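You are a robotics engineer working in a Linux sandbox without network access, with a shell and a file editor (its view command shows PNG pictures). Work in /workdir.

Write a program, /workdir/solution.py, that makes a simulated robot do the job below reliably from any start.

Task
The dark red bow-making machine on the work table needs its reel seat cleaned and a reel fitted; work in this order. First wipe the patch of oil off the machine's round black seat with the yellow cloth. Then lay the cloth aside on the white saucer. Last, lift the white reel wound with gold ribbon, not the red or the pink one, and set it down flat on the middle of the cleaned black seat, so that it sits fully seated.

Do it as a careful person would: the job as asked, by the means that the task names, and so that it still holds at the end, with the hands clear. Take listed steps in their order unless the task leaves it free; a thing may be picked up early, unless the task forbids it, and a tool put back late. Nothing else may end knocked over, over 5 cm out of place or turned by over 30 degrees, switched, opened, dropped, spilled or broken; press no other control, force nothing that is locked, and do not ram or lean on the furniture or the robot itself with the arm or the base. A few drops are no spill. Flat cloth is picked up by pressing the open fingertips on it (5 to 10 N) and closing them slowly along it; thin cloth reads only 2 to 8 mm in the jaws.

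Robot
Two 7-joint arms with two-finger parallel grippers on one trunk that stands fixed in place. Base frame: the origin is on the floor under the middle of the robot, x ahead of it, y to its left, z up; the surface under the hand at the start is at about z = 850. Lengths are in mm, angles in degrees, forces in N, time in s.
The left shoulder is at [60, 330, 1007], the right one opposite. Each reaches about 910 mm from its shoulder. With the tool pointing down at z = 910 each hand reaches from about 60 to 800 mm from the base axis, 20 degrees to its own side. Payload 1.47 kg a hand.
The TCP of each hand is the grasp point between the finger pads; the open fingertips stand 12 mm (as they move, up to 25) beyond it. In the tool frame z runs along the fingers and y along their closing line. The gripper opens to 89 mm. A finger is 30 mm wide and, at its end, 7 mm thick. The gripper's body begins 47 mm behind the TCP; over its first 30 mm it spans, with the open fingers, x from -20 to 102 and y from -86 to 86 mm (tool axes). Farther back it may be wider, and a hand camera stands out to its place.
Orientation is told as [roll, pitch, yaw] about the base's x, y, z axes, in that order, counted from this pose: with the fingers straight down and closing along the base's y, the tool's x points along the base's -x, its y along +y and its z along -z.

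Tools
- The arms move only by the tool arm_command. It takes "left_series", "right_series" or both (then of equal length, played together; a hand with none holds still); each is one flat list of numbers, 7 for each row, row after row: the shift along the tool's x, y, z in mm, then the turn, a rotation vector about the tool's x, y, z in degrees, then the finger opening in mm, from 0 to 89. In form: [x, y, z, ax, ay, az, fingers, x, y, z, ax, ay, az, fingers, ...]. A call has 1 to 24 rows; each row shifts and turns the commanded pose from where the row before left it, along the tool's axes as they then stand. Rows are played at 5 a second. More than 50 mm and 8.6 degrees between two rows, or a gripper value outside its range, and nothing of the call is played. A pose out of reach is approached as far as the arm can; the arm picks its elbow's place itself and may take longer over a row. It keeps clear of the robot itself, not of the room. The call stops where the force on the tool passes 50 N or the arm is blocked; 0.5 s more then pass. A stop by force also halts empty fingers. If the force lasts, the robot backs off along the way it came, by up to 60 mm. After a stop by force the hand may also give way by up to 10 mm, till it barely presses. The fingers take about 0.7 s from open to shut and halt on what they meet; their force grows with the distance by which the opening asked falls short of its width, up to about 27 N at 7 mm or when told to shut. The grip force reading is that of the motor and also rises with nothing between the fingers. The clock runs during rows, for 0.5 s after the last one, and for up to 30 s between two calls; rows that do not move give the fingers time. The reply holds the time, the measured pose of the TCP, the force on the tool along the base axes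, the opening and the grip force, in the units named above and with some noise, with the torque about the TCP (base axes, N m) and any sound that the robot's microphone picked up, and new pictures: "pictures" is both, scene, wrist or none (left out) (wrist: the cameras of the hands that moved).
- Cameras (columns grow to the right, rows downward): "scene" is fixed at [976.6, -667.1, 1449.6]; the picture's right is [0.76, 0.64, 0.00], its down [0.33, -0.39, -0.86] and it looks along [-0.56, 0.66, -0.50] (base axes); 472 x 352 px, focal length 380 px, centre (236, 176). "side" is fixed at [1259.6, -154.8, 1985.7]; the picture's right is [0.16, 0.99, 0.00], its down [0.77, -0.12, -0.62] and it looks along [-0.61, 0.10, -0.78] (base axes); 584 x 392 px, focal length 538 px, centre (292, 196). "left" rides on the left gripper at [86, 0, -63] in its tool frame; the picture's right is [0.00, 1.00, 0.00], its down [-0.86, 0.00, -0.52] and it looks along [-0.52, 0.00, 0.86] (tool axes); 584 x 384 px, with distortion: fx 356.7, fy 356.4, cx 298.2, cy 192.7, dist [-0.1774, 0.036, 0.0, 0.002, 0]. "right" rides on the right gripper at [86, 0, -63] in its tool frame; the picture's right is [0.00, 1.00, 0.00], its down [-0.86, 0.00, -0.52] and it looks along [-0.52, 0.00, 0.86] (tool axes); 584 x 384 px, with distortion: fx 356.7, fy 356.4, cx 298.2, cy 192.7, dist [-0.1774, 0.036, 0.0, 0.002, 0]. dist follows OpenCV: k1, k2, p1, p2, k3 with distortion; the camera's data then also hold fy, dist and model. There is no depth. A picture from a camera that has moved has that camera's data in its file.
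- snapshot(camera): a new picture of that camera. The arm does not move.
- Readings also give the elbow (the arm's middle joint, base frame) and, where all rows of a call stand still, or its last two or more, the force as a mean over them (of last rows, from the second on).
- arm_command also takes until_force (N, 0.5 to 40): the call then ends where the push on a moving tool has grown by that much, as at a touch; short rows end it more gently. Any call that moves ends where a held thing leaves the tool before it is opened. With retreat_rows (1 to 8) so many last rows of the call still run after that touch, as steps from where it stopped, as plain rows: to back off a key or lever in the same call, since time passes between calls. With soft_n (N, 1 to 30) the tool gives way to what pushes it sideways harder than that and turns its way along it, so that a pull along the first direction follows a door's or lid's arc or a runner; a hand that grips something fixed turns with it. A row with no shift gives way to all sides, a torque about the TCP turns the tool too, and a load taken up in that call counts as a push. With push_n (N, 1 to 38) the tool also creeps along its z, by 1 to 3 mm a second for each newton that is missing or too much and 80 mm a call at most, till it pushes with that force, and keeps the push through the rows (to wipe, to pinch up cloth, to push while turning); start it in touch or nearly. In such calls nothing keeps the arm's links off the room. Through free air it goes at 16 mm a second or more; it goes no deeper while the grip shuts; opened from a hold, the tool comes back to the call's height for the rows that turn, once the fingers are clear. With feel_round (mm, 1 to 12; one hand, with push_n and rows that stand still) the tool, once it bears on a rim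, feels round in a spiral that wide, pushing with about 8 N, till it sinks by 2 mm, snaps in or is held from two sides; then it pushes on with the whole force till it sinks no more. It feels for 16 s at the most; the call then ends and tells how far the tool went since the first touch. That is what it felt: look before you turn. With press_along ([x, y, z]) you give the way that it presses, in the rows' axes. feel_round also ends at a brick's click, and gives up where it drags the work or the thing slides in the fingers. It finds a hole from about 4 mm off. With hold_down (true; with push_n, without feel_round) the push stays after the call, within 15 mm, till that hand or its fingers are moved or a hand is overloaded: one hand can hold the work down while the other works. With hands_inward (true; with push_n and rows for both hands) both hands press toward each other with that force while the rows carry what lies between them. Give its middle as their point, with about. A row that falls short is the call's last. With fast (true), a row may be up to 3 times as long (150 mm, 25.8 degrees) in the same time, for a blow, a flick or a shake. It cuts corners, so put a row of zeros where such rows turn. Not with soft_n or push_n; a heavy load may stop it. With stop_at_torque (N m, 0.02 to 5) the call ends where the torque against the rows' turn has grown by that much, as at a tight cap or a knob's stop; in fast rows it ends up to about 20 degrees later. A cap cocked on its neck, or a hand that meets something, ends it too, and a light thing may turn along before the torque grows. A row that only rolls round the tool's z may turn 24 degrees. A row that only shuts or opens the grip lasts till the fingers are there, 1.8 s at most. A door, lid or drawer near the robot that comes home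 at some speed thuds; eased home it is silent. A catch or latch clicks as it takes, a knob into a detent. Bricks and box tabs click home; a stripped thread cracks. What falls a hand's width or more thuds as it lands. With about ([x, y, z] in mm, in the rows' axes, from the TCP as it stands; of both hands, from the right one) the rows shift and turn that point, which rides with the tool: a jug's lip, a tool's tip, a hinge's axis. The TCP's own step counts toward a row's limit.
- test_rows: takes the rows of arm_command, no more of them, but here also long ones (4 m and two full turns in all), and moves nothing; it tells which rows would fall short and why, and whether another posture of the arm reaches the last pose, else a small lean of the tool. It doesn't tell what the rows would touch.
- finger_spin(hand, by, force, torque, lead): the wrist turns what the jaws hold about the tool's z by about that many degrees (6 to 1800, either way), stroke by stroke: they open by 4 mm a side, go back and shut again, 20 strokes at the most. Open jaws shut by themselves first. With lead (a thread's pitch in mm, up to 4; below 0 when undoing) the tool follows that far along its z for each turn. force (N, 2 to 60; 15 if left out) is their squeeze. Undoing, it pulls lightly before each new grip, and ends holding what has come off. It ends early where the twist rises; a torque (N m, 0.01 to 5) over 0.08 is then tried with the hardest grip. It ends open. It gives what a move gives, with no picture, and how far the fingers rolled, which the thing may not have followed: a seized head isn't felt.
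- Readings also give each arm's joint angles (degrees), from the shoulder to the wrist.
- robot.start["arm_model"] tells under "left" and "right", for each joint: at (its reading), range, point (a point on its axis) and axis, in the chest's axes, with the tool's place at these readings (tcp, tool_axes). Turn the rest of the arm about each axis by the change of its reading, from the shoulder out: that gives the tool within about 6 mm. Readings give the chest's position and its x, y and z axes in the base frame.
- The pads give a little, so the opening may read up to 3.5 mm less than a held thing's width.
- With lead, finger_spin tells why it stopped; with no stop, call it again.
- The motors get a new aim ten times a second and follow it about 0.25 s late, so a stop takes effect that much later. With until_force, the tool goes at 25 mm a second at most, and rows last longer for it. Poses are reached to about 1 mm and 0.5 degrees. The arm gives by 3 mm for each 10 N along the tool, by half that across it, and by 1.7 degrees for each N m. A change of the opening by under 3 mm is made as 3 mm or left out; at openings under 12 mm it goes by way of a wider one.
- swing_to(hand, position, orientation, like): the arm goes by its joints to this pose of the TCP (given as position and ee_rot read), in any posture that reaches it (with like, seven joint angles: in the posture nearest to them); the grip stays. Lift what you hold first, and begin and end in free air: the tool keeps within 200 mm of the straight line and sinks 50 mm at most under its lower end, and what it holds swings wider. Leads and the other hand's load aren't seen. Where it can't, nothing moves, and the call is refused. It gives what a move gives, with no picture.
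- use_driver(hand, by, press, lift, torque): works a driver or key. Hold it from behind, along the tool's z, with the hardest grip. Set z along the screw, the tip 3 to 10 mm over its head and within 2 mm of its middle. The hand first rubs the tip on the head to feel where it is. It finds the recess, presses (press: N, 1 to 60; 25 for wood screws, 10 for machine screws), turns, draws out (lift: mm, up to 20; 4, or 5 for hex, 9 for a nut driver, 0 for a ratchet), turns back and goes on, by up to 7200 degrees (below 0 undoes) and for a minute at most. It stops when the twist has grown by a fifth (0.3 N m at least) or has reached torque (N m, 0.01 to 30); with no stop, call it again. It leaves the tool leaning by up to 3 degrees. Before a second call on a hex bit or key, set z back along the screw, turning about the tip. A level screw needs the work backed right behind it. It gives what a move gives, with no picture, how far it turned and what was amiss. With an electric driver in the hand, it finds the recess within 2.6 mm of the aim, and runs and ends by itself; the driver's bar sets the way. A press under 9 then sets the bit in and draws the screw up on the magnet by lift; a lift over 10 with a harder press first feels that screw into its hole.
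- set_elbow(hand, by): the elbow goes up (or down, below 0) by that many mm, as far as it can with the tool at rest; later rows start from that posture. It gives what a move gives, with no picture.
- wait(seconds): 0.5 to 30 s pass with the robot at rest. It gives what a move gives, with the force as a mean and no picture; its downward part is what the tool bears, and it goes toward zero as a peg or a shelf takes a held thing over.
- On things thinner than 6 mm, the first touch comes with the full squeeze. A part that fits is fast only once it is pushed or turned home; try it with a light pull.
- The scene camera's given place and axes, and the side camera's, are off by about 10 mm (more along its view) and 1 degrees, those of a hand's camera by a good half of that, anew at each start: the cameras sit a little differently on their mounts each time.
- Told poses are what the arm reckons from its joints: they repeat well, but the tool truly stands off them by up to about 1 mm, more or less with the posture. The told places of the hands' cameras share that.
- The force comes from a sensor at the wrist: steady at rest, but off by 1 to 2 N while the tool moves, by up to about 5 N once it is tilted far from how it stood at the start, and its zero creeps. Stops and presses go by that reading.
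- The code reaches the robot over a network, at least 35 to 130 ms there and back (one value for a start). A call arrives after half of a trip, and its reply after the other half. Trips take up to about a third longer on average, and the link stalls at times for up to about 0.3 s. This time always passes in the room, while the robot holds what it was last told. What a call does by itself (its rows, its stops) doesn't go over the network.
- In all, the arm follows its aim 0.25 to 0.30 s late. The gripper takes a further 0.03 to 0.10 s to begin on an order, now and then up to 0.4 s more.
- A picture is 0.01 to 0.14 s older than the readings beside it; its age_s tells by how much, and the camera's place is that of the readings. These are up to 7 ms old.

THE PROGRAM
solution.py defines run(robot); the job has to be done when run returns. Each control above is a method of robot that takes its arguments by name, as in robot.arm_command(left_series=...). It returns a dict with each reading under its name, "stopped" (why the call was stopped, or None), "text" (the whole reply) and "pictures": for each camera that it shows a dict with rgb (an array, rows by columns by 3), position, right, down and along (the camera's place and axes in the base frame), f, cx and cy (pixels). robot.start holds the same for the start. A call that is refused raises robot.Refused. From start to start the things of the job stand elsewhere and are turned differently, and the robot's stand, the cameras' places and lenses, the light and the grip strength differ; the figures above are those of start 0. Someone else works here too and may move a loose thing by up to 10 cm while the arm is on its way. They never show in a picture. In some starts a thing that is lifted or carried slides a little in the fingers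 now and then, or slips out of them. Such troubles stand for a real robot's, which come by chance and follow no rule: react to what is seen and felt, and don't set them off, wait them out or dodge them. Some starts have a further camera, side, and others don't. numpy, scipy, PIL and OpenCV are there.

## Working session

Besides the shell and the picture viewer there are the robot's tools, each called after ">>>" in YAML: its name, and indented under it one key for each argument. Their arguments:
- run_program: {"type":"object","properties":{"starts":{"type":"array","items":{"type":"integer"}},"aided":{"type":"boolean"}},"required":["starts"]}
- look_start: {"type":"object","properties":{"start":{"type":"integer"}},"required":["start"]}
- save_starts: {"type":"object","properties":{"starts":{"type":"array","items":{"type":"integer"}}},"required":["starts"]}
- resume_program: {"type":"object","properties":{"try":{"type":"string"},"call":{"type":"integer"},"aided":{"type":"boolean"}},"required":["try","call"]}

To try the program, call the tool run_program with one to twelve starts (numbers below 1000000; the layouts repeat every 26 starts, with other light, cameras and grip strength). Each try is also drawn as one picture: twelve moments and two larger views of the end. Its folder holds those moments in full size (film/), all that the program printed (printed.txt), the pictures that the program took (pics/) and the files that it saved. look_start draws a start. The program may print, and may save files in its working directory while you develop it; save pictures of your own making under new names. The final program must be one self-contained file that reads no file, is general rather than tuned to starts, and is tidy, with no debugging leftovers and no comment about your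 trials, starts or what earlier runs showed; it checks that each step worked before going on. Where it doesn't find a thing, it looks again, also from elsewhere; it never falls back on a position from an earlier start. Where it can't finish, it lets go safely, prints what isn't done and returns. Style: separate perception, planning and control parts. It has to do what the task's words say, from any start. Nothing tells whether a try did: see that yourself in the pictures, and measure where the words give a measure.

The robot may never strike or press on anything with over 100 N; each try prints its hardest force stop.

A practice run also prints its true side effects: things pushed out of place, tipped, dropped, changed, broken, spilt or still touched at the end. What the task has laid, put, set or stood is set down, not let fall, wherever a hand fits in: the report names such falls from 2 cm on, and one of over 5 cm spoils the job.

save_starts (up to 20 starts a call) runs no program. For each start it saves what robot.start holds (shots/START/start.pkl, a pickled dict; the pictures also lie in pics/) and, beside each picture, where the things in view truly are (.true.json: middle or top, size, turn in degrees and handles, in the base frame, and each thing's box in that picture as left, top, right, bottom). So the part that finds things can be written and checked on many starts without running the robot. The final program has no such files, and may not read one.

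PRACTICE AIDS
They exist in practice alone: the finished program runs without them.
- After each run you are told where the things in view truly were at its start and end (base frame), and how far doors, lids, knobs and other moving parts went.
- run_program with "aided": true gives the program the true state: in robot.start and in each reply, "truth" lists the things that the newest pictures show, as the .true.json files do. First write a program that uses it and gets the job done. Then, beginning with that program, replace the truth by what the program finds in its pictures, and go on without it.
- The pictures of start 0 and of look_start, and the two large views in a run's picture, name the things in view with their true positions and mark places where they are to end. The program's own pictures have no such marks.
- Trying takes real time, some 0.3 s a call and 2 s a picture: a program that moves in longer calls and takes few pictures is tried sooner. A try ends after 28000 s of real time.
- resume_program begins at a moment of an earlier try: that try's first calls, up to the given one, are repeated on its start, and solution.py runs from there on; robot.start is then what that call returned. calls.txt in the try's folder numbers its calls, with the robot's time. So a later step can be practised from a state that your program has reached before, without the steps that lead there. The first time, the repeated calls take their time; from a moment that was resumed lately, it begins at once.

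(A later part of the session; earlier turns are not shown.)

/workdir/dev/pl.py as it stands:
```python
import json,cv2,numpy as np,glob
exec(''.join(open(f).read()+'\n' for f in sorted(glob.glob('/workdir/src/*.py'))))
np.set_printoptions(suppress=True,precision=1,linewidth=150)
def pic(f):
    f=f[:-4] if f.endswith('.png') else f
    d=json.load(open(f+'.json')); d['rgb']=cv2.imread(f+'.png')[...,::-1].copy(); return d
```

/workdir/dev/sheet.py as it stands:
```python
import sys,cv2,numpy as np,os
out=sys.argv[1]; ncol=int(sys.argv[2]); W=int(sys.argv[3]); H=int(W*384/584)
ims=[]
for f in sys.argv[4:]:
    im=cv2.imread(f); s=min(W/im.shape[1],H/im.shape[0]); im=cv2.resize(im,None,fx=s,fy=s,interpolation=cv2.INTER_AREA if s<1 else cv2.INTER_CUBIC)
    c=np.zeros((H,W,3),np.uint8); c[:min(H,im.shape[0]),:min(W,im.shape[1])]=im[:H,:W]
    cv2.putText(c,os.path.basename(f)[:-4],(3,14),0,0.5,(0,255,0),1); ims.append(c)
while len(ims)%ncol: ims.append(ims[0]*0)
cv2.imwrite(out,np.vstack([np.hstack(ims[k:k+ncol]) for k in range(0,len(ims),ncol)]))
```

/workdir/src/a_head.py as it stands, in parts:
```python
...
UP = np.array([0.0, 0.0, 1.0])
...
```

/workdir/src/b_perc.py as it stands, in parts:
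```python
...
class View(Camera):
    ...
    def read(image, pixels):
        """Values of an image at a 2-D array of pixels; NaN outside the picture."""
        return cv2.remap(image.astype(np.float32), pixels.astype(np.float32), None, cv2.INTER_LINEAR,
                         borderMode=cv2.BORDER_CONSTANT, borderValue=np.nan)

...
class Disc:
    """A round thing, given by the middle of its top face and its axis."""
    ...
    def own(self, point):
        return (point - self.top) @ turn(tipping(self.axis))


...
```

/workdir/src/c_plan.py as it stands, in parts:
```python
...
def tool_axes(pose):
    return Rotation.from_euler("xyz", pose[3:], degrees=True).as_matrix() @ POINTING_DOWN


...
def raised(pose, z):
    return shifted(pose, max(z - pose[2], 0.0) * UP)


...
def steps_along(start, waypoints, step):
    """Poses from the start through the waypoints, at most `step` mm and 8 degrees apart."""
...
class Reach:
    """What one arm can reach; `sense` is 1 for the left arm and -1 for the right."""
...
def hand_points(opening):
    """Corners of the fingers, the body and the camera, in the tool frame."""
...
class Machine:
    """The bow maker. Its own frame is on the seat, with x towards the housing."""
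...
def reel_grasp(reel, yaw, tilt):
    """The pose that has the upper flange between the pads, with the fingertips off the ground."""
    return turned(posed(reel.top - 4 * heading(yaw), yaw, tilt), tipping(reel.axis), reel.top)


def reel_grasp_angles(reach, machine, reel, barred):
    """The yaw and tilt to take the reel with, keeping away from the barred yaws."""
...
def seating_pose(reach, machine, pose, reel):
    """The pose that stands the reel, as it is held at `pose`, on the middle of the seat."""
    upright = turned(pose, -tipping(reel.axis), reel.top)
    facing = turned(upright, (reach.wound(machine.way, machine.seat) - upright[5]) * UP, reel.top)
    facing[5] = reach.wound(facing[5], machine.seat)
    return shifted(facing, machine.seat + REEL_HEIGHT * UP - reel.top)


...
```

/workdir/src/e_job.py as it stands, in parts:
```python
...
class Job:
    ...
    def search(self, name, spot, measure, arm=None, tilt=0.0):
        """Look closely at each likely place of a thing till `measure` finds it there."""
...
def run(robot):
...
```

>>> run_program:
  starts: [0,2,3,5,6,8,12,17,19,20]
  aided: true

```text
start 0: the program ran to its end; ended at 190 s after 100 calls; force stops 0; side effects: none; picture: runs/010_start0/film.png
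truly, at the start (base frame, mm): polishing cloth middle [443.0, -362.0, 851.0], its own corners [[347.0, -277.0, 852.0], [356.0, -453.0, 851.0], [534.0, -445.0, 851.0], [524.0, -268.0, 851.0]], 100% lying open; saucer middle [519.0, -17.0, 860.0], turned -143.0 degrees; ribbon reel middle [780.0, 205.0, 886.0], turned -90.0 degrees; bow maker reel seat top [460.0, 155.0, 870.0], turned 90.0 degrees; bow maker crank middle [440.0, 372.0, 989.0], turned to -0.0 degrees (shut 0.0, open 360.0); tissue paper middle [480.0, -130.0, 850.0], its own corners [[380.0, -30.0, 850.0], [380.0, -230.0, 851.0], [580.0, -230.0, 850.0], [580.0, -30.0, 851.0]], 100% lying open; packing island bows drawer middle [448.0, 200.0, 723.0], slid to 0.0 (shut 0.0, open 320.0)
truly, at the end (base frame, mm): polishing cloth middle [527.0, -19.0, 870.0], its own corners [[513.0, 43.0, 866.0], [479.0, -71.0, 869.0], [572.0, -46.0, 869.0], [558.0, 33.0, 869.0]], 35% lying open; saucer middle [519.0, -17.0, 860.0], turned -143.0 degrees; ribbon reel middle [460.0, 153.0, 884.0], turned 34.0 degrees; bow maker reel seat top [460.0, 155.0, 870.0], turned 90.0 degrees; bow maker crank middle [440.0, 372.0, 989.0], turned to -0.0 degrees (shut 0.0, open 360.0); display ring middle [375.0, -530.0, 855.0], turned -90.0 degrees; display bangle middle [450.0, -535.0, 858.0], turned -90.0 degrees; wedding sweet middle [375.0, -610.0, 861.0], turned -90.0 degrees; wedding sweet middle [420.0, -610.0, 861.0], turned -90.0 degrees; wedding sweet middle [465.0, -610.0, 861.0], turned -90.0 degrees; trinket tray middle [420.0, -620.0, 862.0], turned -90.0 degrees; wedding sweet middle [375.0, -680.0, 861.0], turned -90.0 degrees; wedding sweet middle [420.0, -680.0, 861.0], turned -90.0 degrees; foam pad middle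 [620.0, -420.0, 858.0]; wedding sweet middle [465.0, -680.0, 861.0], turned -90.0 degrees; watch cushion middle [620.0, -510.0, 863.0]
truly, parts that move: bow maker crank turns from 0 (shut) to 360 (open) degrees: -0 at the start, -0 to -0 on the way, -0 at the end; packing island bows drawer slides from 0 (shut) to 320 (open) mm: 0 at the start, 0 to 0 on the way, 0 at the end; ribbon winder reel table turns from 0 (shut) to 360 (open) degrees: -0 at the start, -0.2 to 0.1 on the way, -0.2 at the end; packing island cords drawer slides from 0 (shut) to 320 (open) mm: 0 at the start, 0 to 0 on the way, 0 at the end; ribbon winder crank turns from 0 (shut) to 360 (open) degrees: 0 at the start, 0 to 0 on the way, 0 at the end
While seating the gold reel: it slipped out of the fingers.
The job is done.

start 2: the program ran to its end; ended at 169 s after 83 calls; force stops 0; side effects: none; picture: runs/010_start2/film.png
truly, at the start (base frame, mm): polishing cloth middle [443.0, -362.0, 851.0], its own corners [[347.0, -277.0, 852.0], [356.0, -453.0, 851.0], [534.0, -445.0, 851.0], [524.0, -268.0, 851.0]], 100% lying open; saucer middle [521.0, -1.0, 860.0], turned 104.0 degrees; ribbon reel middle [780.0, 205.0, 886.0], turned -90.0 degrees; bow maker reel seat top [460.0, 155.0, 870.0], turned 90.0 degrees; bow maker crank middle [440.0, 372.0, 989.0], turned to -0.0 degrees (shut 0.0, open 360.0); tissue paper middle [480.0, -130.0, 850.0], its own corners [[380.0, -30.0, 850.0], [380.0, -230.0, 851.0], [580.0, -230.0, 850.0], [580.0, -30.0, 851.0]], 100% lying open; packing island bows drawer middle [448.0, 200.0, 723.0], slid to 0.0 (shut 0.0, open 320.0)
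truly, at the end (base frame, mm): polishing cloth middle [516.0, 2.0, 870.0], its own corners [[439.0, 6.0, 876.0], [520.0, -67.0, 869.0], [544.0, -66.0, 869.0], [561.0, 52.0, 868.0]], 43% lying open; saucer middle [521.0, -1.0, 860.0], turned 104.0 degrees; ribbon reel middle [460.0, 154.0, 884.0], turned -4.0 degrees; bow maker reel seat top [460.0, 155.0, 870.0], turned 90.0 degrees; bow maker crank middle [440.0, 372.0, 989.0], turned to -0.0 degrees (shut 0.0, open 360.0); display ring middle [375.0, -530.0, 855.0], turned -90.0 degrees; display bangle middle [450.0, -535.0, 858.0], turned -90.0 degrees; wedding sweet middle [375.0, -610.0, 861.0], turned -90.0 degrees; wedding sweet middle [420.0, -610.0, 861.0], turned -90.0 degrees; wedding sweet middle [465.0, -610.0, 861.0], turned -90.0 degrees; trinket tray middle [420.0, -620.0, 862.0], turned -90.0 degrees; wedding sweet middle [375.0, -680.0, 861.0], turned -90.0 degrees; wedding sweet middle [420.0, -680.0, 861.0], turned -90.0 degrees; foam pad middle [620.0, -420.0, 858.0]; watch cushion middle [620.0, -510.0, 863.0]; wedding sweet middle [465.0, -680.0, 861.0], turned -90.0 degrees
truly, parts that move: bow maker crank turns from 0 (shut) to 360 (open) degrees: -0 at the start, -0 to -0 on the way, -0 at the end; packing island bows drawer slides from 0 (shut) to 320 (open) mm: 0 at the start, 0 to 0 on the way, 0 at the end; ribbon winder reel table turns from 0 (shut) to 360 (open) degrees: -0 at the start, -0 to -0 on the way, 0 at the end; packing island cords drawer slides from 0 (shut) to 320 (open) mm: 0 at the start, 0 to 0 on the way, 0 at the end; ribbon winder crank turns from 0 (shut) to 360 (open) degrees: 0 at the start, 0 to 0 on the way, 0 at the end
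The job is done.

start 3: the program ran to its end; ended at 175 s after 83 calls; force stops 0; side effects: none; picture: runs/010_start3/film.png
truly, at the start (base frame, mm): polishing cloth middle [443.0, -312.0, 851.0], its own corners [[347.0, -227.0, 852.0], [356.0, -403.0, 851.0], [534.0, -395.0, 851.0], [524.0, -218.0, 851.0]], 100% lying open; saucer middle [530.0, 47.0, 860.0], turned -163.0 degrees; ribbon reel middle [780.0, 255.0, 886.0], turned -90.0 degrees; bow maker reel seat top [460.0, 205.0, 870.0], turned 90.0 degrees; bow maker crank middle [440.0, 422.0, 989.0], turned to -0.0 degrees (shut 0.0, open 360.0); tissue paper middle [480.0, -80.0, 850.0], its own corners [[380.0, 20.0, 850.0], [380.0, -180.0, 851.0], [580.0, -180.0, 850.0], [580.0, 20.0, 851.0]], 100% lying open; foam pad middle [620.0, -290.0, 858.0]; packing island bows drawer middle [448.0, 250.0, 723.0], slid to 0.0 (shut 0.0, open 320.0)
truly, at the end (base frame, mm): polishing cloth middle [535.0, 46.0, 869.0], its own corners [[515.0, 118.0, 874.0], [495.0, 1.0, 865.0], [570.0, 29.0, 857.0], [568.0, 105.0, 872.0]], 32% lying open; saucer middle [530.0, 47.0, 860.0], turned -163.0 degrees; ribbon reel middle [461.0, 203.0, 884.0], turned -8.0 degrees; bow maker reel seat top [460.0, 205.0, 870.0], turned 90.0 degrees; bow maker crank middle [440.0, 422.0, 989.0], turned to -0.0 degrees (shut 0.0, open 360.0); display ring middle [375.0, -480.0, 855.0], turned -90.0 degrees; display bangle middle [450.0, -485.0, 858.0], turned -90.0 degrees; wedding sweet middle [375.0, -560.0, 861.0], turned -90.0 degrees; wedding sweet middle [420.0, -560.0, 861.0], turned -90.0 degrees; trinket tray middle [420.0, -570.0, 862.0], turned -90.0 degrees; wedding sweet middle [465.0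, -560.0, 861.0], turned -90.0 degrees; wedding sweet middle [375.0, -630.0, 861.0], turned -90.0 degrees; wedding sweet middle [420.0, -630.0, 861.0], turned -90.0 degrees; wedding sweet middle [465.0, -630.0, 861.0], turned -90.0 degrees; gift box lid middle [600.0, -570.0, 888.0], turned 90.0 degrees; watch cushion middle [620.0, -460.0, 863.0]
truly, parts that move: bow maker crank turns from 0 (shut) to 360 (open) degrees: -0 at the start, -0 to -0 on the way, -0 at the end; packing island bows drawer slides from 0 (shut) to 320 (open) mm: 0 at the start, 0 to 0 on the way, 0 at the end; ribbon winder reel table turns from 0 (shut) to 360 (open) degrees: -0 at the start, -0 to 1 on the way, 0.8 at the end; packing island cords drawer slides from 0 (shut) to 320 (open) mm: 0 at the start, 0 to 0 on the way, 0 at the end; ribbon winder crank turns from 0 (shut) to 360 (open) degrees: 0 at the start, 0 to 0 on the way, 0 at the end
The job is done.

start 5: the program ran to its end; ended at 176 s after 83 calls; force stops 0; side effects: none; picture: runs/010_start5/film.png
truly, at the start (base frame, mm): polishing cloth middle [543.0, -412.0, 851.0], its own corners [[447.0, -327.0, 852.0], [456.0, -504.0, 851.0], [634.0, -495.0, 851.0], [624.0, -318.0, 851.0]], 100% lying open; saucer middle [685.0, -100.0, 860.0], turned -42.0 degrees; ribbon reel middle [880.0, 155.0, 886.0], turned -90.0 degrees; bow maker reel seat top [560.0, 105.0, 870.0], turned 90.0 degrees; bow maker crank middle [540.0, 322.0, 989.0], turned to -0.0 degrees (shut 0.0, open 360.0); tissue paper middle [580.0, -180.0, 850.0], its own corners [[480.0, -80.0, 850.0], [480.0, -280.0, 851.0], [680.0, -280.0, 850.0], [680.0, -80.0, 850.0]], 100% lying open
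truly, at the end (base frame, mm): polishing cloth middle [682.0, -104.0, 870.0], its own corners [[652.0, -42.0, 869.0], [679.0, -168.0, 877.0], [734.0, -163.0, 873.0], [734.0, -55.0, 870.0]], 36% lying open; saucer middle [685.0, -100.0, 860.0], turned -42.0 degrees; ribbon reel middle [560.0, 108.0, 884.0], turned -2.0 degrees; bow maker reel seat top [560.0, 105.0, 870.0], turned 90.0 degrees; bow maker crank middle [540.0, 322.0, 989.0], turned to -0.0 degrees (shut 0.0, open 360.0); display ring middle [475.0, -580.0, 855.0], turned -90.0 degrees; display bangle middle [550.0, -585.0, 858.0], turned -90.0 degrees; wedding sweet middle [475.0, -660.0, 861.0], turned -90.0 degrees; wedding sweet middle [520.0, -660.0, 861.0], turned -90.0 degrees; trinket tray middle [520.0, -670.0, 862.0], turned -90.0 degrees; wedding sweet middle [565.0, -660.0, 861.0], turned -90.0 degrees; wedding sweet middle [475.0, -730.0, 861.0], turned -90.0 degrees; wedding sweet middle [520.0, -730.0, 861.0], turned -90.0 degrees; tissue paper middle [580.0, -180.0, 850.0], its own corners [[480.0, -80.0, 850.0], [480.0, -280.0, 851.0], [680.0, -280.0, 850.0], [680.0, -80.0, 850.0]], 100% lying open
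truly, parts that move: bow maker crank turns from 0 (shut) to 360 (open) degrees: -0 at the start, -0 to -0 on the way, -0 at the end; packing island bows drawer slides from 0 (shut) to 320 (open) mm: 0 at the start, 0 to 0 on the way, 0 at the end; ribbon winder reel table turns from 0 (shut) to 360 (open) degrees: -0 at the start, -0 to 0.5 on the way, 0.5 at the end; ribbon winder crank turns from 0 (shut) to 360 (open) degrees: 0 at the start, 0 to 0 on the way, -0 at the end; packing island cords drawer slides from 0 (shut) to 320 (open) mm: 0 at the start, 0 to 0 on the way, 0 at the end
The job is done.

start 6: the program ran to its end; ended at 164 s after 83 calls; force stops 0; side effects: none; picture: runs/010_start6/film.png
truly, at the start (base frame, mm): polishing cloth middle [443.0, -312.0, 851.0], its own corners [[347.0, -227.0, 852.0], [357.0, -403.0, 851.0], [534.0, -395.0, 851.0], [524.0, -218.0, 851.0]], 100% lying open; saucer middle [429.0, 35.0, 860.0], turned 64.0 degrees; ribbon reel middle [780.0, 255.0, 886.0], turned -90.0 degrees; bow maker reel seat top [460.0, 205.0, 870.0], turned 90.0 degrees; bow maker crank middle [440.0, 422.0, 989.0], turned to -0.0 degrees (shut 0.0, open 360.0); tissue paper middle [480.0, -80.0, 850.0], its own corners [[380.0, 20.0, 850.0], [380.0, -180.0, 851.0], [580.0, -180.0, 850.0], [580.0, 20.0, 851.0]], 100% lying open; foam pad middle [620.0, -290.0, 858.0]
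truly, at the end (base frame, mm): polishing cloth middle [433.0, 35.0, 869.0], its own corners [[426.0, 113.0, 871.0], [418.0, -35.0, 870.0], [458.0, 3.0, 857.0], [468.0, 88.0, 871.0]], 37% lying open; saucer middle [429.0, 35.0, 860.0], turned 64.0 degrees; ribbon reel middle [461.0, 204.0, 884.0], turned -8.0 degrees; bow maker reel seat top [460.0, 205.0, 870.0], turned 90.0 degrees; bow maker crank middle [440.0, 422.0, 989.0], turned to -0.0 degrees (shut 0.0, open 360.0); display ring middle [375.0, -480.0, 855.0], turned -90.0 degrees; display bangle middle [450.0, -485.0, 858.0], turned -90.0 degrees; wedding sweet middle [375.0, -560.0, 861.0], turned -90.0 degrees; wedding sweet middle [420.0, -560.0, 861.0], turned -90.0 degrees; trinket tray middle [420.0, -570.0, 862.0], turned -90.0 degrees; wedding sweet middle [465.0, -560.0, 861.0], turned -90.0 degrees; wedding sweet middle [375.0, -630.0, 861.0], turned -90.0 degrees; wedding sweet middle [420.0, -630.0, 861.0], turned -90.0 degrees; wedding sweet middle [465.0, -630.0, 861.0], turned -90.0 degrees; gift box lid middle [600.0, -570.0, 888.0], turned 90.0 degrees; watch cushion middle [620.0, -460.0, 863.0]
truly, parts that move: bow maker crank turns from 0 (shut) to 360 (open) degrees: -0 at the start, -0 to -0 on the way, -0 at the end; packing island bows drawer slides from 0 (shut) to 320 (open) mm: 0 at the start, 0 to 0 on the way, 0 at the end; ribbon winder reel table turns from 0 (shut) to 360 (open) degrees: -0 at the start, -0 to 0.1 on the way, 0.1 at the end; packing island cords drawer slides from 0 (shut) to 320 (open) mm: 0 at the start, 0 to 0 on the way, 0 at the end; ribbon winder crank turns from 0 (shut) to 360 (open) degrees: 0 at the start, 0 to 0 on the way, 0 at the end
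The job is done.

start 8: the program ran to its end; ended at 166 s after 85 calls; force stops 0; side effects: none; picture: runs/010_start8/film.png
truly, at the start (base frame, mm): polishing cloth middle [443.0, -412.0, 851.0], its own corners [[347.0, -327.0, 852.0], [356.0, -503.0, 851.0], [534.0, -495.0, 851.0], [524.0, -318.0, 851.0]], 100% lying open; saucer middle [465.0, -52.0, 860.0], turned -178.0 degrees; ribbon reel middle [780.0, 155.0, 886.0], turned -90.0 degrees; bow maker reel seat top [460.0, 105.0, 870.0], turned 90.0 degrees; bow maker crank middle [440.0, 322.0, 989.0], turned to -0.0 degrees (shut 0.0, open 360.0); tissue paper middle [480.0, -180.0, 850.0], its own corners [[380.0, -80.0, 850.0], [380.0, -280.0, 851.0], [580.0, -280.0, 850.0], [580.0, -80.0, 851.0]], 100% lying open; packing island bows drawer middle [448.0, 150.0, 723.0], slid to 0.0 (shut 0.0, open 320.0); foam pad middle [620.0, -390.0, 858.0]
truly, at the end (base frame, mm): polishing cloth middle [472.0, -49.0, 871.0], its own corners [[453.0, 22.0, 876.0], [435.0, -126.0, 874.0], [504.0, -72.0, 857.0], [535.0, -22.0, 871.0]], 34% lying open; saucer middle [465.0, -52.0, 860.0], turned -178.0 degrees; ribbon reel middle [459.0, 104.0, 884.0], turned 0.0 degrees; bow maker reel seat top [460.0, 105.0, 870.0], turned 90.0 degrees; bow maker crank middle [440.0, 322.0, 989.0], turned to -0.0 degrees (shut 0.0, open 360.0); display ring middle [375.0, -580.0, 855.0], turned -90.0 degrees; display bangle middle [450.0, -585.0, 858.0], turned -90.0 degrees; wedding sweet middle [375.0, -660.0, 861.0], turned -90.0 degrees; wedding sweet middle [420.0, -660.0, 861.0], turned -90.0 degrees; wedding sweet middle [465.0, -660.0, 861.0], turned -90.0 degrees; trinket tray middle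 [420.0, -670.0, 862.0], turned -90.0 degrees; foam pad middle [620.0, -470.0, 858.0]; foam pad middle [620.0, -390.0, 858.0]; watch cushion middle [620.0, -560.0, 863.0]; wedding sweet middle [375.0, -730.0, 861.0], turned -90.0 degrees; tissue paper middle [480.0, -180.0, 850.0], its own corners [[380.0, -80.0, 850.0], [380.0, -280.0, 851.0], [580.0, -280.0, 850.0], [580.0, -80.0, 851.0]], 100% lying open
truly, parts that move: bow maker crank turns from 0 (shut) to 360 (open) degrees: -0 at the start, -0 to -0 on the way, -0 at the end; packing island bows drawer slides from 0 (shut) to 320 (open) mm: 0 at the start, 0 to 0 on the way, 0 at the end; ribbon winder reel table turns from 0 (shut) to 360 (open) degrees: -0 at the start, -0 to 0.6 on the way, 0.6 at the end; packing island cords drawer slides from 0 (shut) to 320 (open) mm: 0 at the start, 0 to 0 on the way, 0 at the end; ribbon winder crank turns from 0 (shut) to 360 (open) degrees: 0 at the start, 0 to 0 on the way, 0 at the end
The job is done.

start 12: the program ran to its end; ended at 169 s after 84 calls; force stops 0; side effects: none; picture: runs/010_start12/film.png
truly, at the start (base frame, mm): polishing cloth middle [443.0, -362.0, 851.0], its own corners [[347.0, -277.0, 852.0], [356.0, -453.0, 851.0], [534.0, -445.0, 851.0], [524.0, -268.0, 851.0]], 100% lying open; saucer middle [647.0, 102.0, 860.0], turned -92.0 degrees; ribbon reel middle [780.0, 205.0, 886.0], turned -90.0 degrees; bow maker reel seat top [460.0, 155.0, 870.0], turned 90.0 degrees; bow maker crank middle [440.0, 372.0, 989.0], turned to -0.0 degrees (shut 0.0, open 360.0); tissue paper middle [480.0, -130.0, 850.0], its own corners [[380.0, -30.0, 850.0], [380.0, -230.0, 851.0], [580.0, -230.0, 850.0],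 [580.0, -30.0, 851.0]], 100% lying open; packing island bows drawer middle [448.0, 200.0, 723.0], slid to 0.0 (shut 0.0, open 320.0); foam pad middle [620.0, -340.0, 858.0]; ribbon winder reel table middle [780.0, 205.0, 870.0], turned to -0.0 degrees (shut 0.0, open 360.0); ribbon winder crank middle [780.0, 418.0, 949.0], turned to 0.0 degrees (shut 0.0, open 360.0)
truly, at the end (base frame, mm): polishing cloth middle [646.0, 104.0, 870.0], its own corners [[606.0, 162.0, 871.0], [607.0, 84.0, 861.0], [680.0, 22.0, 873.0], [657.0, 158.0, 867.0]], 38% lying open; saucer middle [647.0, 102.0, 860.0], turned -92.0 degrees; ribbon reel middle [460.0, 156.0, 884.0], turned -8.0 degrees; bow maker reel seat top [460.0, 155.0, 870.0], turned 90.0 degrees; bow maker crank middle [440.0, 372.0, 989.0], turned to -0.0 degrees (shut 0.0, open 360.0); display ring middle [375.0, -530.0, 855.0], turned -90.0 degrees; display bangle middle [450.0, -535.0, 858.0], turned -90.0 degrees; trinket tray middle [420.0, -620.0, 862.0], turned -90.0 degrees; foam pad middle [620.0, -420.0, 858.0]; watch cushion middle [620.0, -510.0, 863.0]; foam pad middle [620.0, -340.0, 858.0]; packing island cords drawer middle [448.0, -400.0, 723.0], slid to 0.0 (shut 0.0, open 320.0); tissue paper middle [480.0, -130.0, 850.0], its own corners [[380.0, -30.0, 850.0], [380.0, -230.0, 851.0], [580.0, -230.0, 850.0], [580.0, -30.0, 851.0]], 100% lying open
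truly, parts that move: bow maker crank turns from 0 (shut) to 360 (open) degrees: -0 at the start, -0 to -0 on the way, -0 at the end; packing island bows drawer slides from 0 (shut) to 320 (open) mm: 0 at the start, 0 to 0 on the way, 0 at the end; ribbon winder reel table turns from 0 (shut) to 360 (open) degrees: -0 at the start, -0 to 0.1 on the way, 0.1 at the end; ribbon winder crank turns from 0 (shut) to 360 (open) degrees: 0 at the start, 0 to 0 on the way, 0 at the end; packing island cords drawer slides from 0 (shut) to 320 (open) mm: 0 at the start, 0 to 0 on the way, 0 at the end
The job is done.

start 17: the program ran to its end; ended at 163 s after 83 calls; force stops 0; side effects: none; picture: runs/010_start17/film.png
truly, at the start (base frame, mm): polishing cloth middle [443.0, -412.0, 851.0], its own corners [[347.0, -327.0, 852.0], [357.0, -503.0, 851.0], [534.0, -495.0, 851.0], [524.0, -318.0, 851.0]], 100% lying open; saucer middle [513.0, -66.0, 860.0], turned 180.0 degrees; ribbon reel middle [771.0, 157.0, 886.0], turned 86.0 degrees; bow maker reel seat top [460.0, 105.0, 870.0], turned 90.0 degrees; bow maker crank middle [440.0, 322.0, 989.0], turned to -0.0 degrees (shut 0.0, open 360.0); tissue paper middle [480.0, -180.0, 850.0], its own corners [[380.0, -80.0, 850.0], [380.0, -280.0, 851.0], [580.0, -280.0, 850.0], [580.0, -80.0, 851.0]], 100% lying open; packing island bows drawer middle [448.0, 150.0, 723.0], slid to 0.0 (shut 0.0, open 320.0)
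truly, at the end (base frame, mm): polishing cloth middle [530.0, -66.0, 870.0], its own corners [[479.0, -70.0, 858.0], [543.0, -130.0, 872.0], [559.0, -115.0, 869.0], [537.0, 5.0, 872.0]], 34% lying open; saucer middle [513.0, -66.0, 860.0], turned 180.0 degrees; ribbon reel middle [460.0, 104.0, 884.0], turned 176.0 degrees; bow maker reel seat top [460.0, 105.0, 870.0], turned 90.0 degrees; bow maker crank middle [440.0, 322.0, 989.0], turned to -0.0 degrees (shut 0.0, open 360.0); display bangle middle [450.0, -585.0, 858.0], turned -90.0 degrees; wedding sweet middle [375.0, -660.0, 861.0], turned -90.0 degrees; wedding sweet middle [420.0, -660.0, 861.0], turned -90.0 degrees; wedding sweet middle [465.0, -660.0, 861.0], turned -90.0 degrees; trinket tray middle [420.0, -670.0, 862.0], turned -90.0 degrees; foam pad middle [620.0, -470.0, 858.0]; foam pad middle [620.0, -390.0, 858.0]; watch cushion middle [620.0, -560.0, 863.0]; tissue paper middle [480.0, -180.0, 850.0], its own corners [[380.0, -80.0, 850.0], [380.0, -280.0, 851.0], [580.0, -280.0, 850.0], [580.0, -80.0, 851.0]], 100% lying open; gift box lid middle [600.0, -670.0, 888.0], turned 90.0 degrees; gift box middle [600.0, -670.0, 871.0], turned 90.0 degrees
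truly, parts that move: bow maker crank turns from 0 (shut) to 360 (open) degrees: -0 at the start, -0 to -0 on the way, -0 at the end; packing island bows drawer slides from 0 (shut) to 320 (open) mm: 0 at the start, 0 to 0 on the way, 0 at the end; ribbon winder reel table turns from 0 (shut) to 360 (open) degrees: -0 at the start, -0 to -0 on the way, 0 at the end; packing island cords drawer slides from 0 (shut) to 320 (open) mm: 0 at the start, 0 to 0 on the way, 0 at the end; ribbon winder crank turns from 0 (shut) to 360 (open) degrees: 0 at the start, 0 to 0 on the way, 0 at the end
The job is done.

start 19: the program ran to its end; ended at 161 s after 83 calls; force stops 0; side effects: none; picture: runs/010_start19/film.png
truly, at the start (base frame, mm): polishing cloth middle [443.0, -312.0, 851.0], its own corners [[347.0, -227.0, 852.0], [357.0, -403.0, 851.0], [534.0, -395.0, 851.0], [524.0, -218.0, 851.0]], 100% lying open; saucer middle [610.0, -112.0, 860.0], turned 75.0 degrees; ribbon reel middle [780.0, 255.0, 886.0], turned -90.0 degrees; bow maker reel seat top [460.0, 205.0, 870.0], turned 90.0 degrees; bow maker crank middle [440.0, 422.0, 989.0], turned to -0.0 degrees (shut 0.0, open 360.0); tissue paper middle [480.0, -80.0, 850.0], its own corners [[380.0, 20.0, 850.0], [380.0, -180.0, 851.0], [580.0, -180.0, 850.0], [580.0, 20.0, 851.0]], 100% lying open; foam pad middle [620.0, -290.0, 858.0]
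truly, at the end (base frame, mm): polishing cloth middle [606.0, -105.0, 869.0], its own corners [[561.0, -50.0, 873.0], [575.0, -146.0, 865.0], [614.0, -193.0, 876.0], [635.0, -43.0, 871.0]], 37% lying open; saucer middle [610.0, -112.0, 860.0], turned 75.0 degrees; ribbon reel middle [461.0, 204.0, 884.0], turned -9.0 degrees; bow maker reel seat top [460.0, 205.0, 870.0], turned 90.0 degrees; bow maker crank middle [440.0, 422.0, 989.0], turned to -0.0 degrees (shut 0.0, open 360.0); display ring middle [375.0, -480.0, 855.0], turned -90.0 degrees; display bangle middle [450.0, -485.0, 858.0], turned -90.0 degrees; wedding sweet middle [375.0, -560.0, 861.0], turned -90.0 degrees; wedding sweet middle [420.0, -560.0, 861.0], turned -90.0 degrees; trinket tray middle [420.0, -570.0, 862.0], turned -90.0 degrees; wedding sweet middle [465.0, -560.0, 861.0], turned -90.0 degrees; wedding sweet middle [375.0, -630.0, 861.0], turned -90.0 degrees; wedding sweet middle [420.0, -630.0, 861.0], turned -90.0 degrees; wedding sweet middle [465.0, -630.0, 861.0], turned -90.0 degrees; gift box lid middle [600.0, -570.0, 888.0], turned 90.0 degrees; watch cushion middle [620.0, -460.0, 863.0]
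truly, parts that move: bow maker crank turns from 0 (shut) to 360 (open) degrees: -0 at the start, -0 to -0 on the way, -0 at the end; packing island bows drawer slides from 0 (shut) to 320 (open) mm: 0 at the start, 0 to 0 on the way, 0 at the end; ribbon winder reel table turns from 0 (shut) to 360 (open) degrees: -0 at the start, -0.1 to -0 on the way, 0 at the end; packing island cords drawer slides from 0 (shut) to 320 (open) mm: 0 at the start, 0 to 0 on the way, 0 at the end; ribbon winder crank turns from 0 (shut) to 360 (open) degrees: 0 at the start, 0 to 0 on the way, 0 at the end
The job is done.

start 20: the program ran to its end; ended at 170 s after 84 calls; force stops 0; side effects: none; picture: runs/010_start20/film.png
truly, at the start (base frame, mm): polishing cloth middle [443.0, -312.0, 851.0], its own corners [[347.0, -227.0, 852.0], [357.0, -403.0, 851.0], [534.0, -395.0, 851.0], [524.0, -218.0, 851.0]], 100% lying open; saucer middle [614.0, 64.0, 860.0], turned -17.0 degrees; ribbon reel middle [780.0, 255.0, 886.0], turned -90.0 degrees; bow maker reel seat top [460.0, 205.0, 870.0], turned 90.0 degrees; bow maker crank middle [440.0, 422.0, 989.0], turned to -0.0 degrees (shut 0.0, open 360.0); tissue paper middle [480.0, -80.0, 850.0], its own corners [[380.0, 20.0, 850.0], [380.0, -180.0, 851.0], [580.0, -180.0, 850.0], [580.0, 20.0, 851.0]], 100% lying open; packing island bows drawer middle [448.0, 250.0, 723.0], slid to 0.0 (shut 0.0, open 320.0); foam pad middle [620.0, -290.0, 858.0]; ribbon winder reel table middle [780.0, 255.0, 870.0], turned to -0.0 degrees (shut 0.0, open 360.0)
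truly, at the end (base frame, mm): polishing cloth middle [620.0, 67.0, 869.0], its own corners [[570.0, 67.0, 861.0], [569.0, 55.0, 862.0], [617.0, 1.0, 867.0], [642.0, 133.0, 871.0]], 37% lying open; saucer middle [614.0, 64.0, 860.0], turned -17.0 degrees; ribbon reel middle [461.0, 202.0, 884.0], turned -8.0 degrees; bow maker reel seat top [460.0, 205.0, 870.0], turned 90.0 degrees; bow maker crank middle [440.0, 422.0, 989.0], turned to -0.0 degrees (shut 0.0, open 360.0); display ring middle [375.0, -480.0, 855.0], turned -90.0 degrees; display bangle middle [450.0, -485.0, 858.0], turned -90.0 degrees; wedding sweet middle [375.0, -560.0, 861.0], turned -90.0 degrees; wedding sweet middle [420.0, -560.0, 861.0], turned -90.0 degrees; trinket tray middle [420.0, -570.0, 862.0], turned -90.0 degrees; wedding sweet middle [465.0, -560.0, 861.0], turned -90.0 degrees; wedding sweet middle [375.0, -630.0, 861.0], turned -90.0 degrees; wedding sweet middle [420.0, -630.0, 861.0], turned -90.0 degrees; wedding sweet middle [465.0, -630.0, 861.0], turned -90.0 degrees; gift box lid middle [600.0, -570.0, 888.0], turned 90.0 degrees; watch cushion middle [620.0, -460.0, 863.0]
truly, parts that move: bow maker crank turns from 0 (shut) to 360 (open) degrees: -0 at the start, -0 to -0 on the way, -0 at the end; packing island bows drawer slides from 0 (shut) to 320 (open) mm: 0 at the start, 0 to 0 on the way, 0 at the end; ribbon winder reel table turns from 0 (shut) to 360 (open) degrees: -0 at the start, -0 to 0.4 on the way, 0.4 at the end; packing island cords drawer slides from 0 (shut) to 320 (open) mm: 0 at the start, 0 to 0 on the way, 0 at the end; ribbon winder crank turns from 0 (shut) to 360 (open) degrees: 0 at the start, 0 to 0 on the way, 0 at the end
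The job is done.
```

```bash
cd /workdir && cat > dev/summ.py <<'E'
import sys,re,glob,numpy as np
for d in sorted(glob.glob(f'runs/{sys.argv[1]}_start*'),key=lambda s:int(s.split('start')[1])):
    L=open(d+'/log.txt').read().split('\n')
    F=[(max(abs(float(x)) for x in m.group(1).split()),l.split()[2].split('/')[-2:]) for l in L if (m:=re.search(r'F\[(.*?)\]',l))]
    oil=[l.split()[-1] for l in L if 'find_oil' in l]
    gap=[re.search(r' g([\d.]+)',l).group(1) for l in L if 'take_cloth/move' in l][-1:]
    cal=[l.split('->')[1] for l in L if 'calibrate' in l]
    k=[i for i,l in enumerate(L) if 'held_reel' in l]
    held=[re.sub(r'\s+',' ',' '.join(x for x in L[i+1:i+3] if 'SNAP' not in x and 'F[' not in x)).replace('truth ribbon reel','T').replace('fit_reel ->','') for i in k]
    tr=[re.sub(r'\s+',' ',l) for l in L[4:] if 'truth' in l and ('saucer' in l or 'tissue' in l)]
    print(d.split('/')[1],'Fmax',max(F)[0],'oil',','.join(oil),'gap',*gap,re.sub(r'\s+',' ',cal[0]) if cal else '',*held,*tr,[l for l in L if 'TEXT' in l][:3] or '')
E
python dev/summ.py 010; grep -n "set_reel\|truth ribbon" runs/010_start0/log.txt | cut -c1-150 | head -8; python - <<'E'
import glob,subprocess
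fs=[]
for d in sorted(glob.glob('/workdir/runs/010_start*')):
    r=sorted(glob.glob(d+'/pics/*_right.png')); l=sorted(glob.glob(d+'/pics/*_left.png')); fs+=[r[-1],l[-1]]
subprocess.run(['python','dev/sheet.py','v/s1.png','5','300']+fs[0::2]+fs[1::2])
E
```

```text
010_start0 Fmax 9.0 oil 924,932,0,0 gap 2.5  [-0.5 -2.8 1.2 0.6 -0.1 0. ] [459.4 154.5 869.3]  T [460. 155. 898.] 0  [458.8 155.8 911.8] tilt 0.1 
010_start2 Fmax 9.0 oil 1019,992,0,0 gap 2.4  [ 3.8 3.5 -8.1 0. -0.1 0.1] [459. 155.8 868.8]  T [459. 156. 904.] 1  [457.7 158.3 917.4] tilt 0.7 
010_start3 Fmax 9.0 oil 934,901,0,0 gap 2.4  [-2.9 -0.6 3.1 0.5 -0.3 0.1] [459.4 204.3 868.5]  T [459. 206. 903.] 1  [458. 206.5 916.4] tilt 0.6 
010_start5 Fmax 9.0 oil 878,924,0,0 gap 2.9  [ 2.3 1.3 -6.9 0. -0.3 -0. ] [560.5 105.6 869.7]  T [561. 103. 904.] 1  [560.9 100.6 918. ] tilt 1.3 
010_start6 Fmax 10.0 oil 736,862,0,0 gap 2.4  [-7.5 1.9 -7.2 0. -0.1 0. ] [459.7 204.2 869.2]  T [459. 207. 905.] 1  [457.8 206.4 918.4] tilt 0.3 
010_start8 Fmax 8.0 oil 828,873,0,0 gap 2.4  [3.3 0.2 4. 0.1 0.5 0.1] [460.1 103.7 869.1]  T [458. 104. 902.] 1  [457.7 103.6 917.1] tilt 0.1 
010_start12 Fmax 9.0 oil 856,929,0,0 gap 2.3  [ 1.7 2.3 0. -0. -0. 0.1] [461.4 155.5 869.5]  T [460. 155. 933.] 0  [460.7 156.8 946.7] tilt 0.1 
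010_start17 Fmax 9.0 oil 899,922,0,0 gap 2.3  [ -1.3 2.9 -14.4 -0. 0.2 0. ] [460.4 104.5 869. ]  T [460. 104. 904.] 0  [460.3 105. 917.3] tilt 0.5 
010_start19 Fmax 9.0 oil 953,995,0,0 gap 2.4  [-2.8 -2.5 0. 0.4 0.6 0. ] [460.2 204. 869.6]  T [461. 203. 904.] 0  [460.9 203.8 918.1] tilt 0.1 
010_start20 Fmax 8.0 oil 910,931,0,0 gap 7.5  [ -0.5 -1.5 -14.1 0.2 0.1 0.1] [460.7 203.3 869.2]  T [461. 205. 903.] 1  [461.2 204.6 917.5] tilt 0.4 
3:      truth ribbon reel [780. 205. 886.] 0
111:77 141s seat_reel/set_reel/move L [775 203 916] [-0 -15 4] F[-0 1 -1] g67.5 q7 -170 
112:78 145s seat_reel/set_reel/feel L [774 144 916] [-4 -16 44] F[-0 0 -0] g54.9 q7 -123 stopped in row 13 (left hand): the held thing left the tool; 
113:79 147s seat_reel/set_reel/move L [754 131 992] [-4 -16 44] F[-0 1 -1] g54.9 q7 -122 
116:      truth ribbon reel [782. 142. 883.] 13
131:91 166s seat_reel/set_reel/move L [778 139 917] [14 -17 -5] F[-0 0 -1] g66.9 q7 -164 
132:92 171s seat_reel/set_reel/feel L [658 143 916] [9 -17 31] F[-0 0 -1] g66.9 q7 -127 
133:93 177s seat_reel/set_reel/feel L [539 148 918] [3 -17 66] F[-1 0 -1] g66.9 q7 -86 
```

View /workdir/v/s1.png

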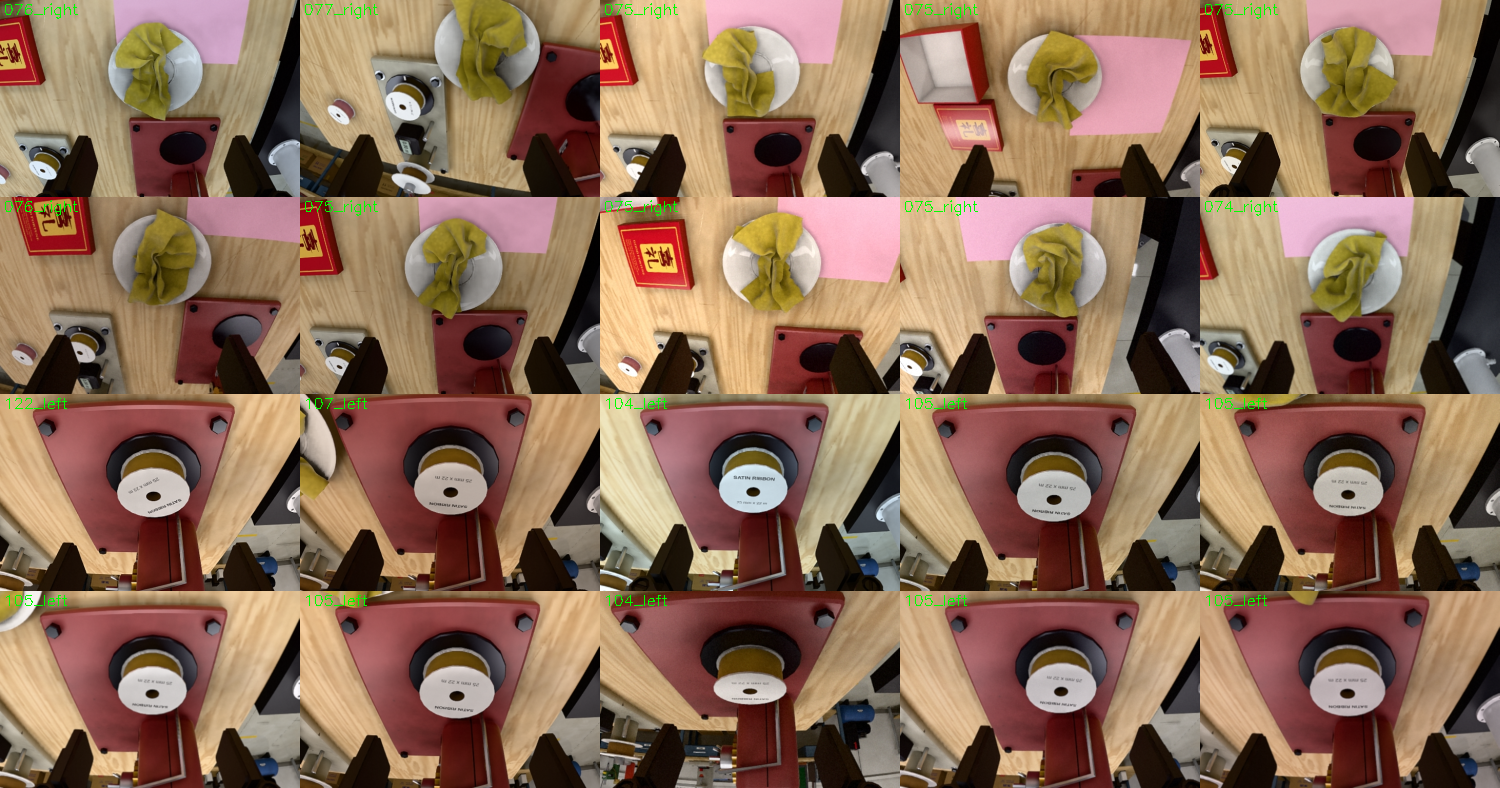

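```bash
cd /workdir && cat > dev/q2.py <<'E'
exec(open('/workdir/dev/pl.py').read())
reach=Reach(np.array([60,330,1007.]),1)
for seat,r in (((460,155),(780,205)),((460,205),(789,250)),((560,105),(880,155))):
    m=Machine(np.array([*seat,870.]),90.); reel=Disc(np.array([*r,900.]),UP)
    yaw,tilt=reel_grasp_angles(reach,m,reel,[]); g=reel_grasp(reel,yaw,tilt); s=seating_pose(reach,m,g,reel)
    for p in steps_along(raised(g,918),[raised(s,918)],15):
        hp=hand_points(68); pts=m.own(p[:3]+hp@tool_axes(p).T)
        o=np.linalg.norm(np.maximum(np.maximum(m.BOXES[:,0]-pts[:,None],pts[:,None]-m.BOXES[:,1]),0),axis=-1)
        i,j=np.unravel_index(o.argmin(),o.shape)
        if o.min()<14: print(p,o.min().round(),hp[i],pts[i],j)
    print(yaw,tilt)
E
python dev/q2.py; grep -c . runs/010_start*/log.txt | head -0; for s in 2 5 17; do grep "set_reel/feel" runs/010_start$s/log.txt | cut -c1-90; done
```

```text
[603.6 175.4 918.    0.  -15.   51. ] 9.0 [-20.  79. -75.] [ 70.1 -82.2 125.6] 1
[589.3 173.  918.    0.  -15.   54.9] 12.0 [-20.  79. -75.] [ 63.3 -64.6 125.6] 1
[560.5 168.1 918.    0.  -15.   62.7] 5.0 [-15.  62. -38.] [ 45.7 -47.6  88.6] 0
[546.2 165.6 918.    0.  -15.   66.6] 9.0 [-15.  49.  -8.] [ 41.5 -46.2  59.6] 0
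[531.8 163.2 918.    0.  -15.   70.5] 9.0 [-15.  41.  22.] [ 40.9 -39.9  30.6] 0
[517.5 160.8 918.    0.  -15.   74.4] 14.0 [-15.  41.  22.] [ 36.2 -23.4  30.6] 0
4.15098548888297 15.0
[607.7 223.  918.   -0.  -15.   52.6] 13.0 [-20.  79. -75.] [ 65.9 -84.9 125.6] 1
[563.4 216.4 918.   -0.  -15.   63.8] 9.0 [-15.  62. -38.] [ 42.9 -49.8  88.6] 0
[548.6 214.2 918.   -0.  -15.   67.6] 11.0 [-15.  49.  -8.] [ 39.4 -48.1  59.6] 0
[533.9 212.  918.   -0.  -15.   71.3] 11.0 [-15.  41.  22.] [ 39.3 -41.5  30.6] 0
7.737456454651342 15.0
[646.2 115.7 918.   -0.  -35.   66. ] 12.0 [-15.  49.  -8.] [ 37.7 -44.6  63.2] 0
[631.8 113.2 918.   -0.  -35.   70. ] 4.0 [-15.  41.  22.] [ 45.7 -41.8  38.6] 0
[617.5 110.8 918.   -0.  -35.   74. ] 9.0 [-15.  41.  22.] [ 41.  -24.9  38.6] 0
[603.1 108.3 918.   -0.  -35.   78. ] 14.0 [-15.  41.  22.] [36.2 -8.2 38.6] 0
1.9529695087948298 35.0
74 146s seat_reel/set_reel/feel L [720 143 916] [-3 -17 55] F[0 0 -1] g67.7 q7 -113 
75 151s seat_reel/set_reel/feel L [601 147 916] [-2 -16 71] F[-0 0 -1] g67.7 q7 -91 
76 157s seat_reel/set_reel/feel L [483 151 917] [-0 -15 87] F[0 0 -1] g67.7 q7 -63 
77 159s seat_reel/set_reel/feel L [458 152 916] [0 -15 90] F[0 0 -1] g67.7 q7 -56 
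79 161s seat_reel/set_reel/feel L [460 149 896] [-0 -15 90] F[0 -0 0] g67.7 q7 -56 stopped
74 152s seat_reel/set_reel/feel L [836 93 917] [-37 -42 76] F[0 0 -1] g68.0 q7 -83 
75 158s seat_reel/set_reel/feel L [718 97 916] [-21 -39 82] F[0 0 -1] g68.0 q7 -78 
76 163s seat_reel/set_reel/feel L [599 102 916] [-6 -36 88] F[0 -0 -1] g68.0 q7 -72 
77 166s seat_reel/set_reel/feel L [560 103 916] [-0 -35 90] F[-0 0 -1] g68.0 q7 -70 
79 168s seat_reel/set_reel/feel L [560 108 896] [0 -34 90] F[0 -0 0] g68.0 q7 -70 stopped 
74 140s seat_reel/set_reel/feel L [719 91 917] [-5 -17 53] F[1 0 -0] g67.6 q7 -106 
75 146s seat_reel/set_reel/feel L [599 96 917] [-3 -16 70] F[0 -0 -0] g67.6 q7 -83 
76 151s seat_reel/set_reel/feel L [480 100 917] [-0 -15 87] F[0 0 -1] g67.6 q7 -57 
77 153s seat_reel/set_reel/feel L [460 101 917] [0 -16 90] F[-0 0 -0] g67.6 q7 -52 
79 155s seat_reel/set_reel/feel L [460 101 897] [0 -16 90] F[0 0 0] g67.6 q7 -53 stopped i
```

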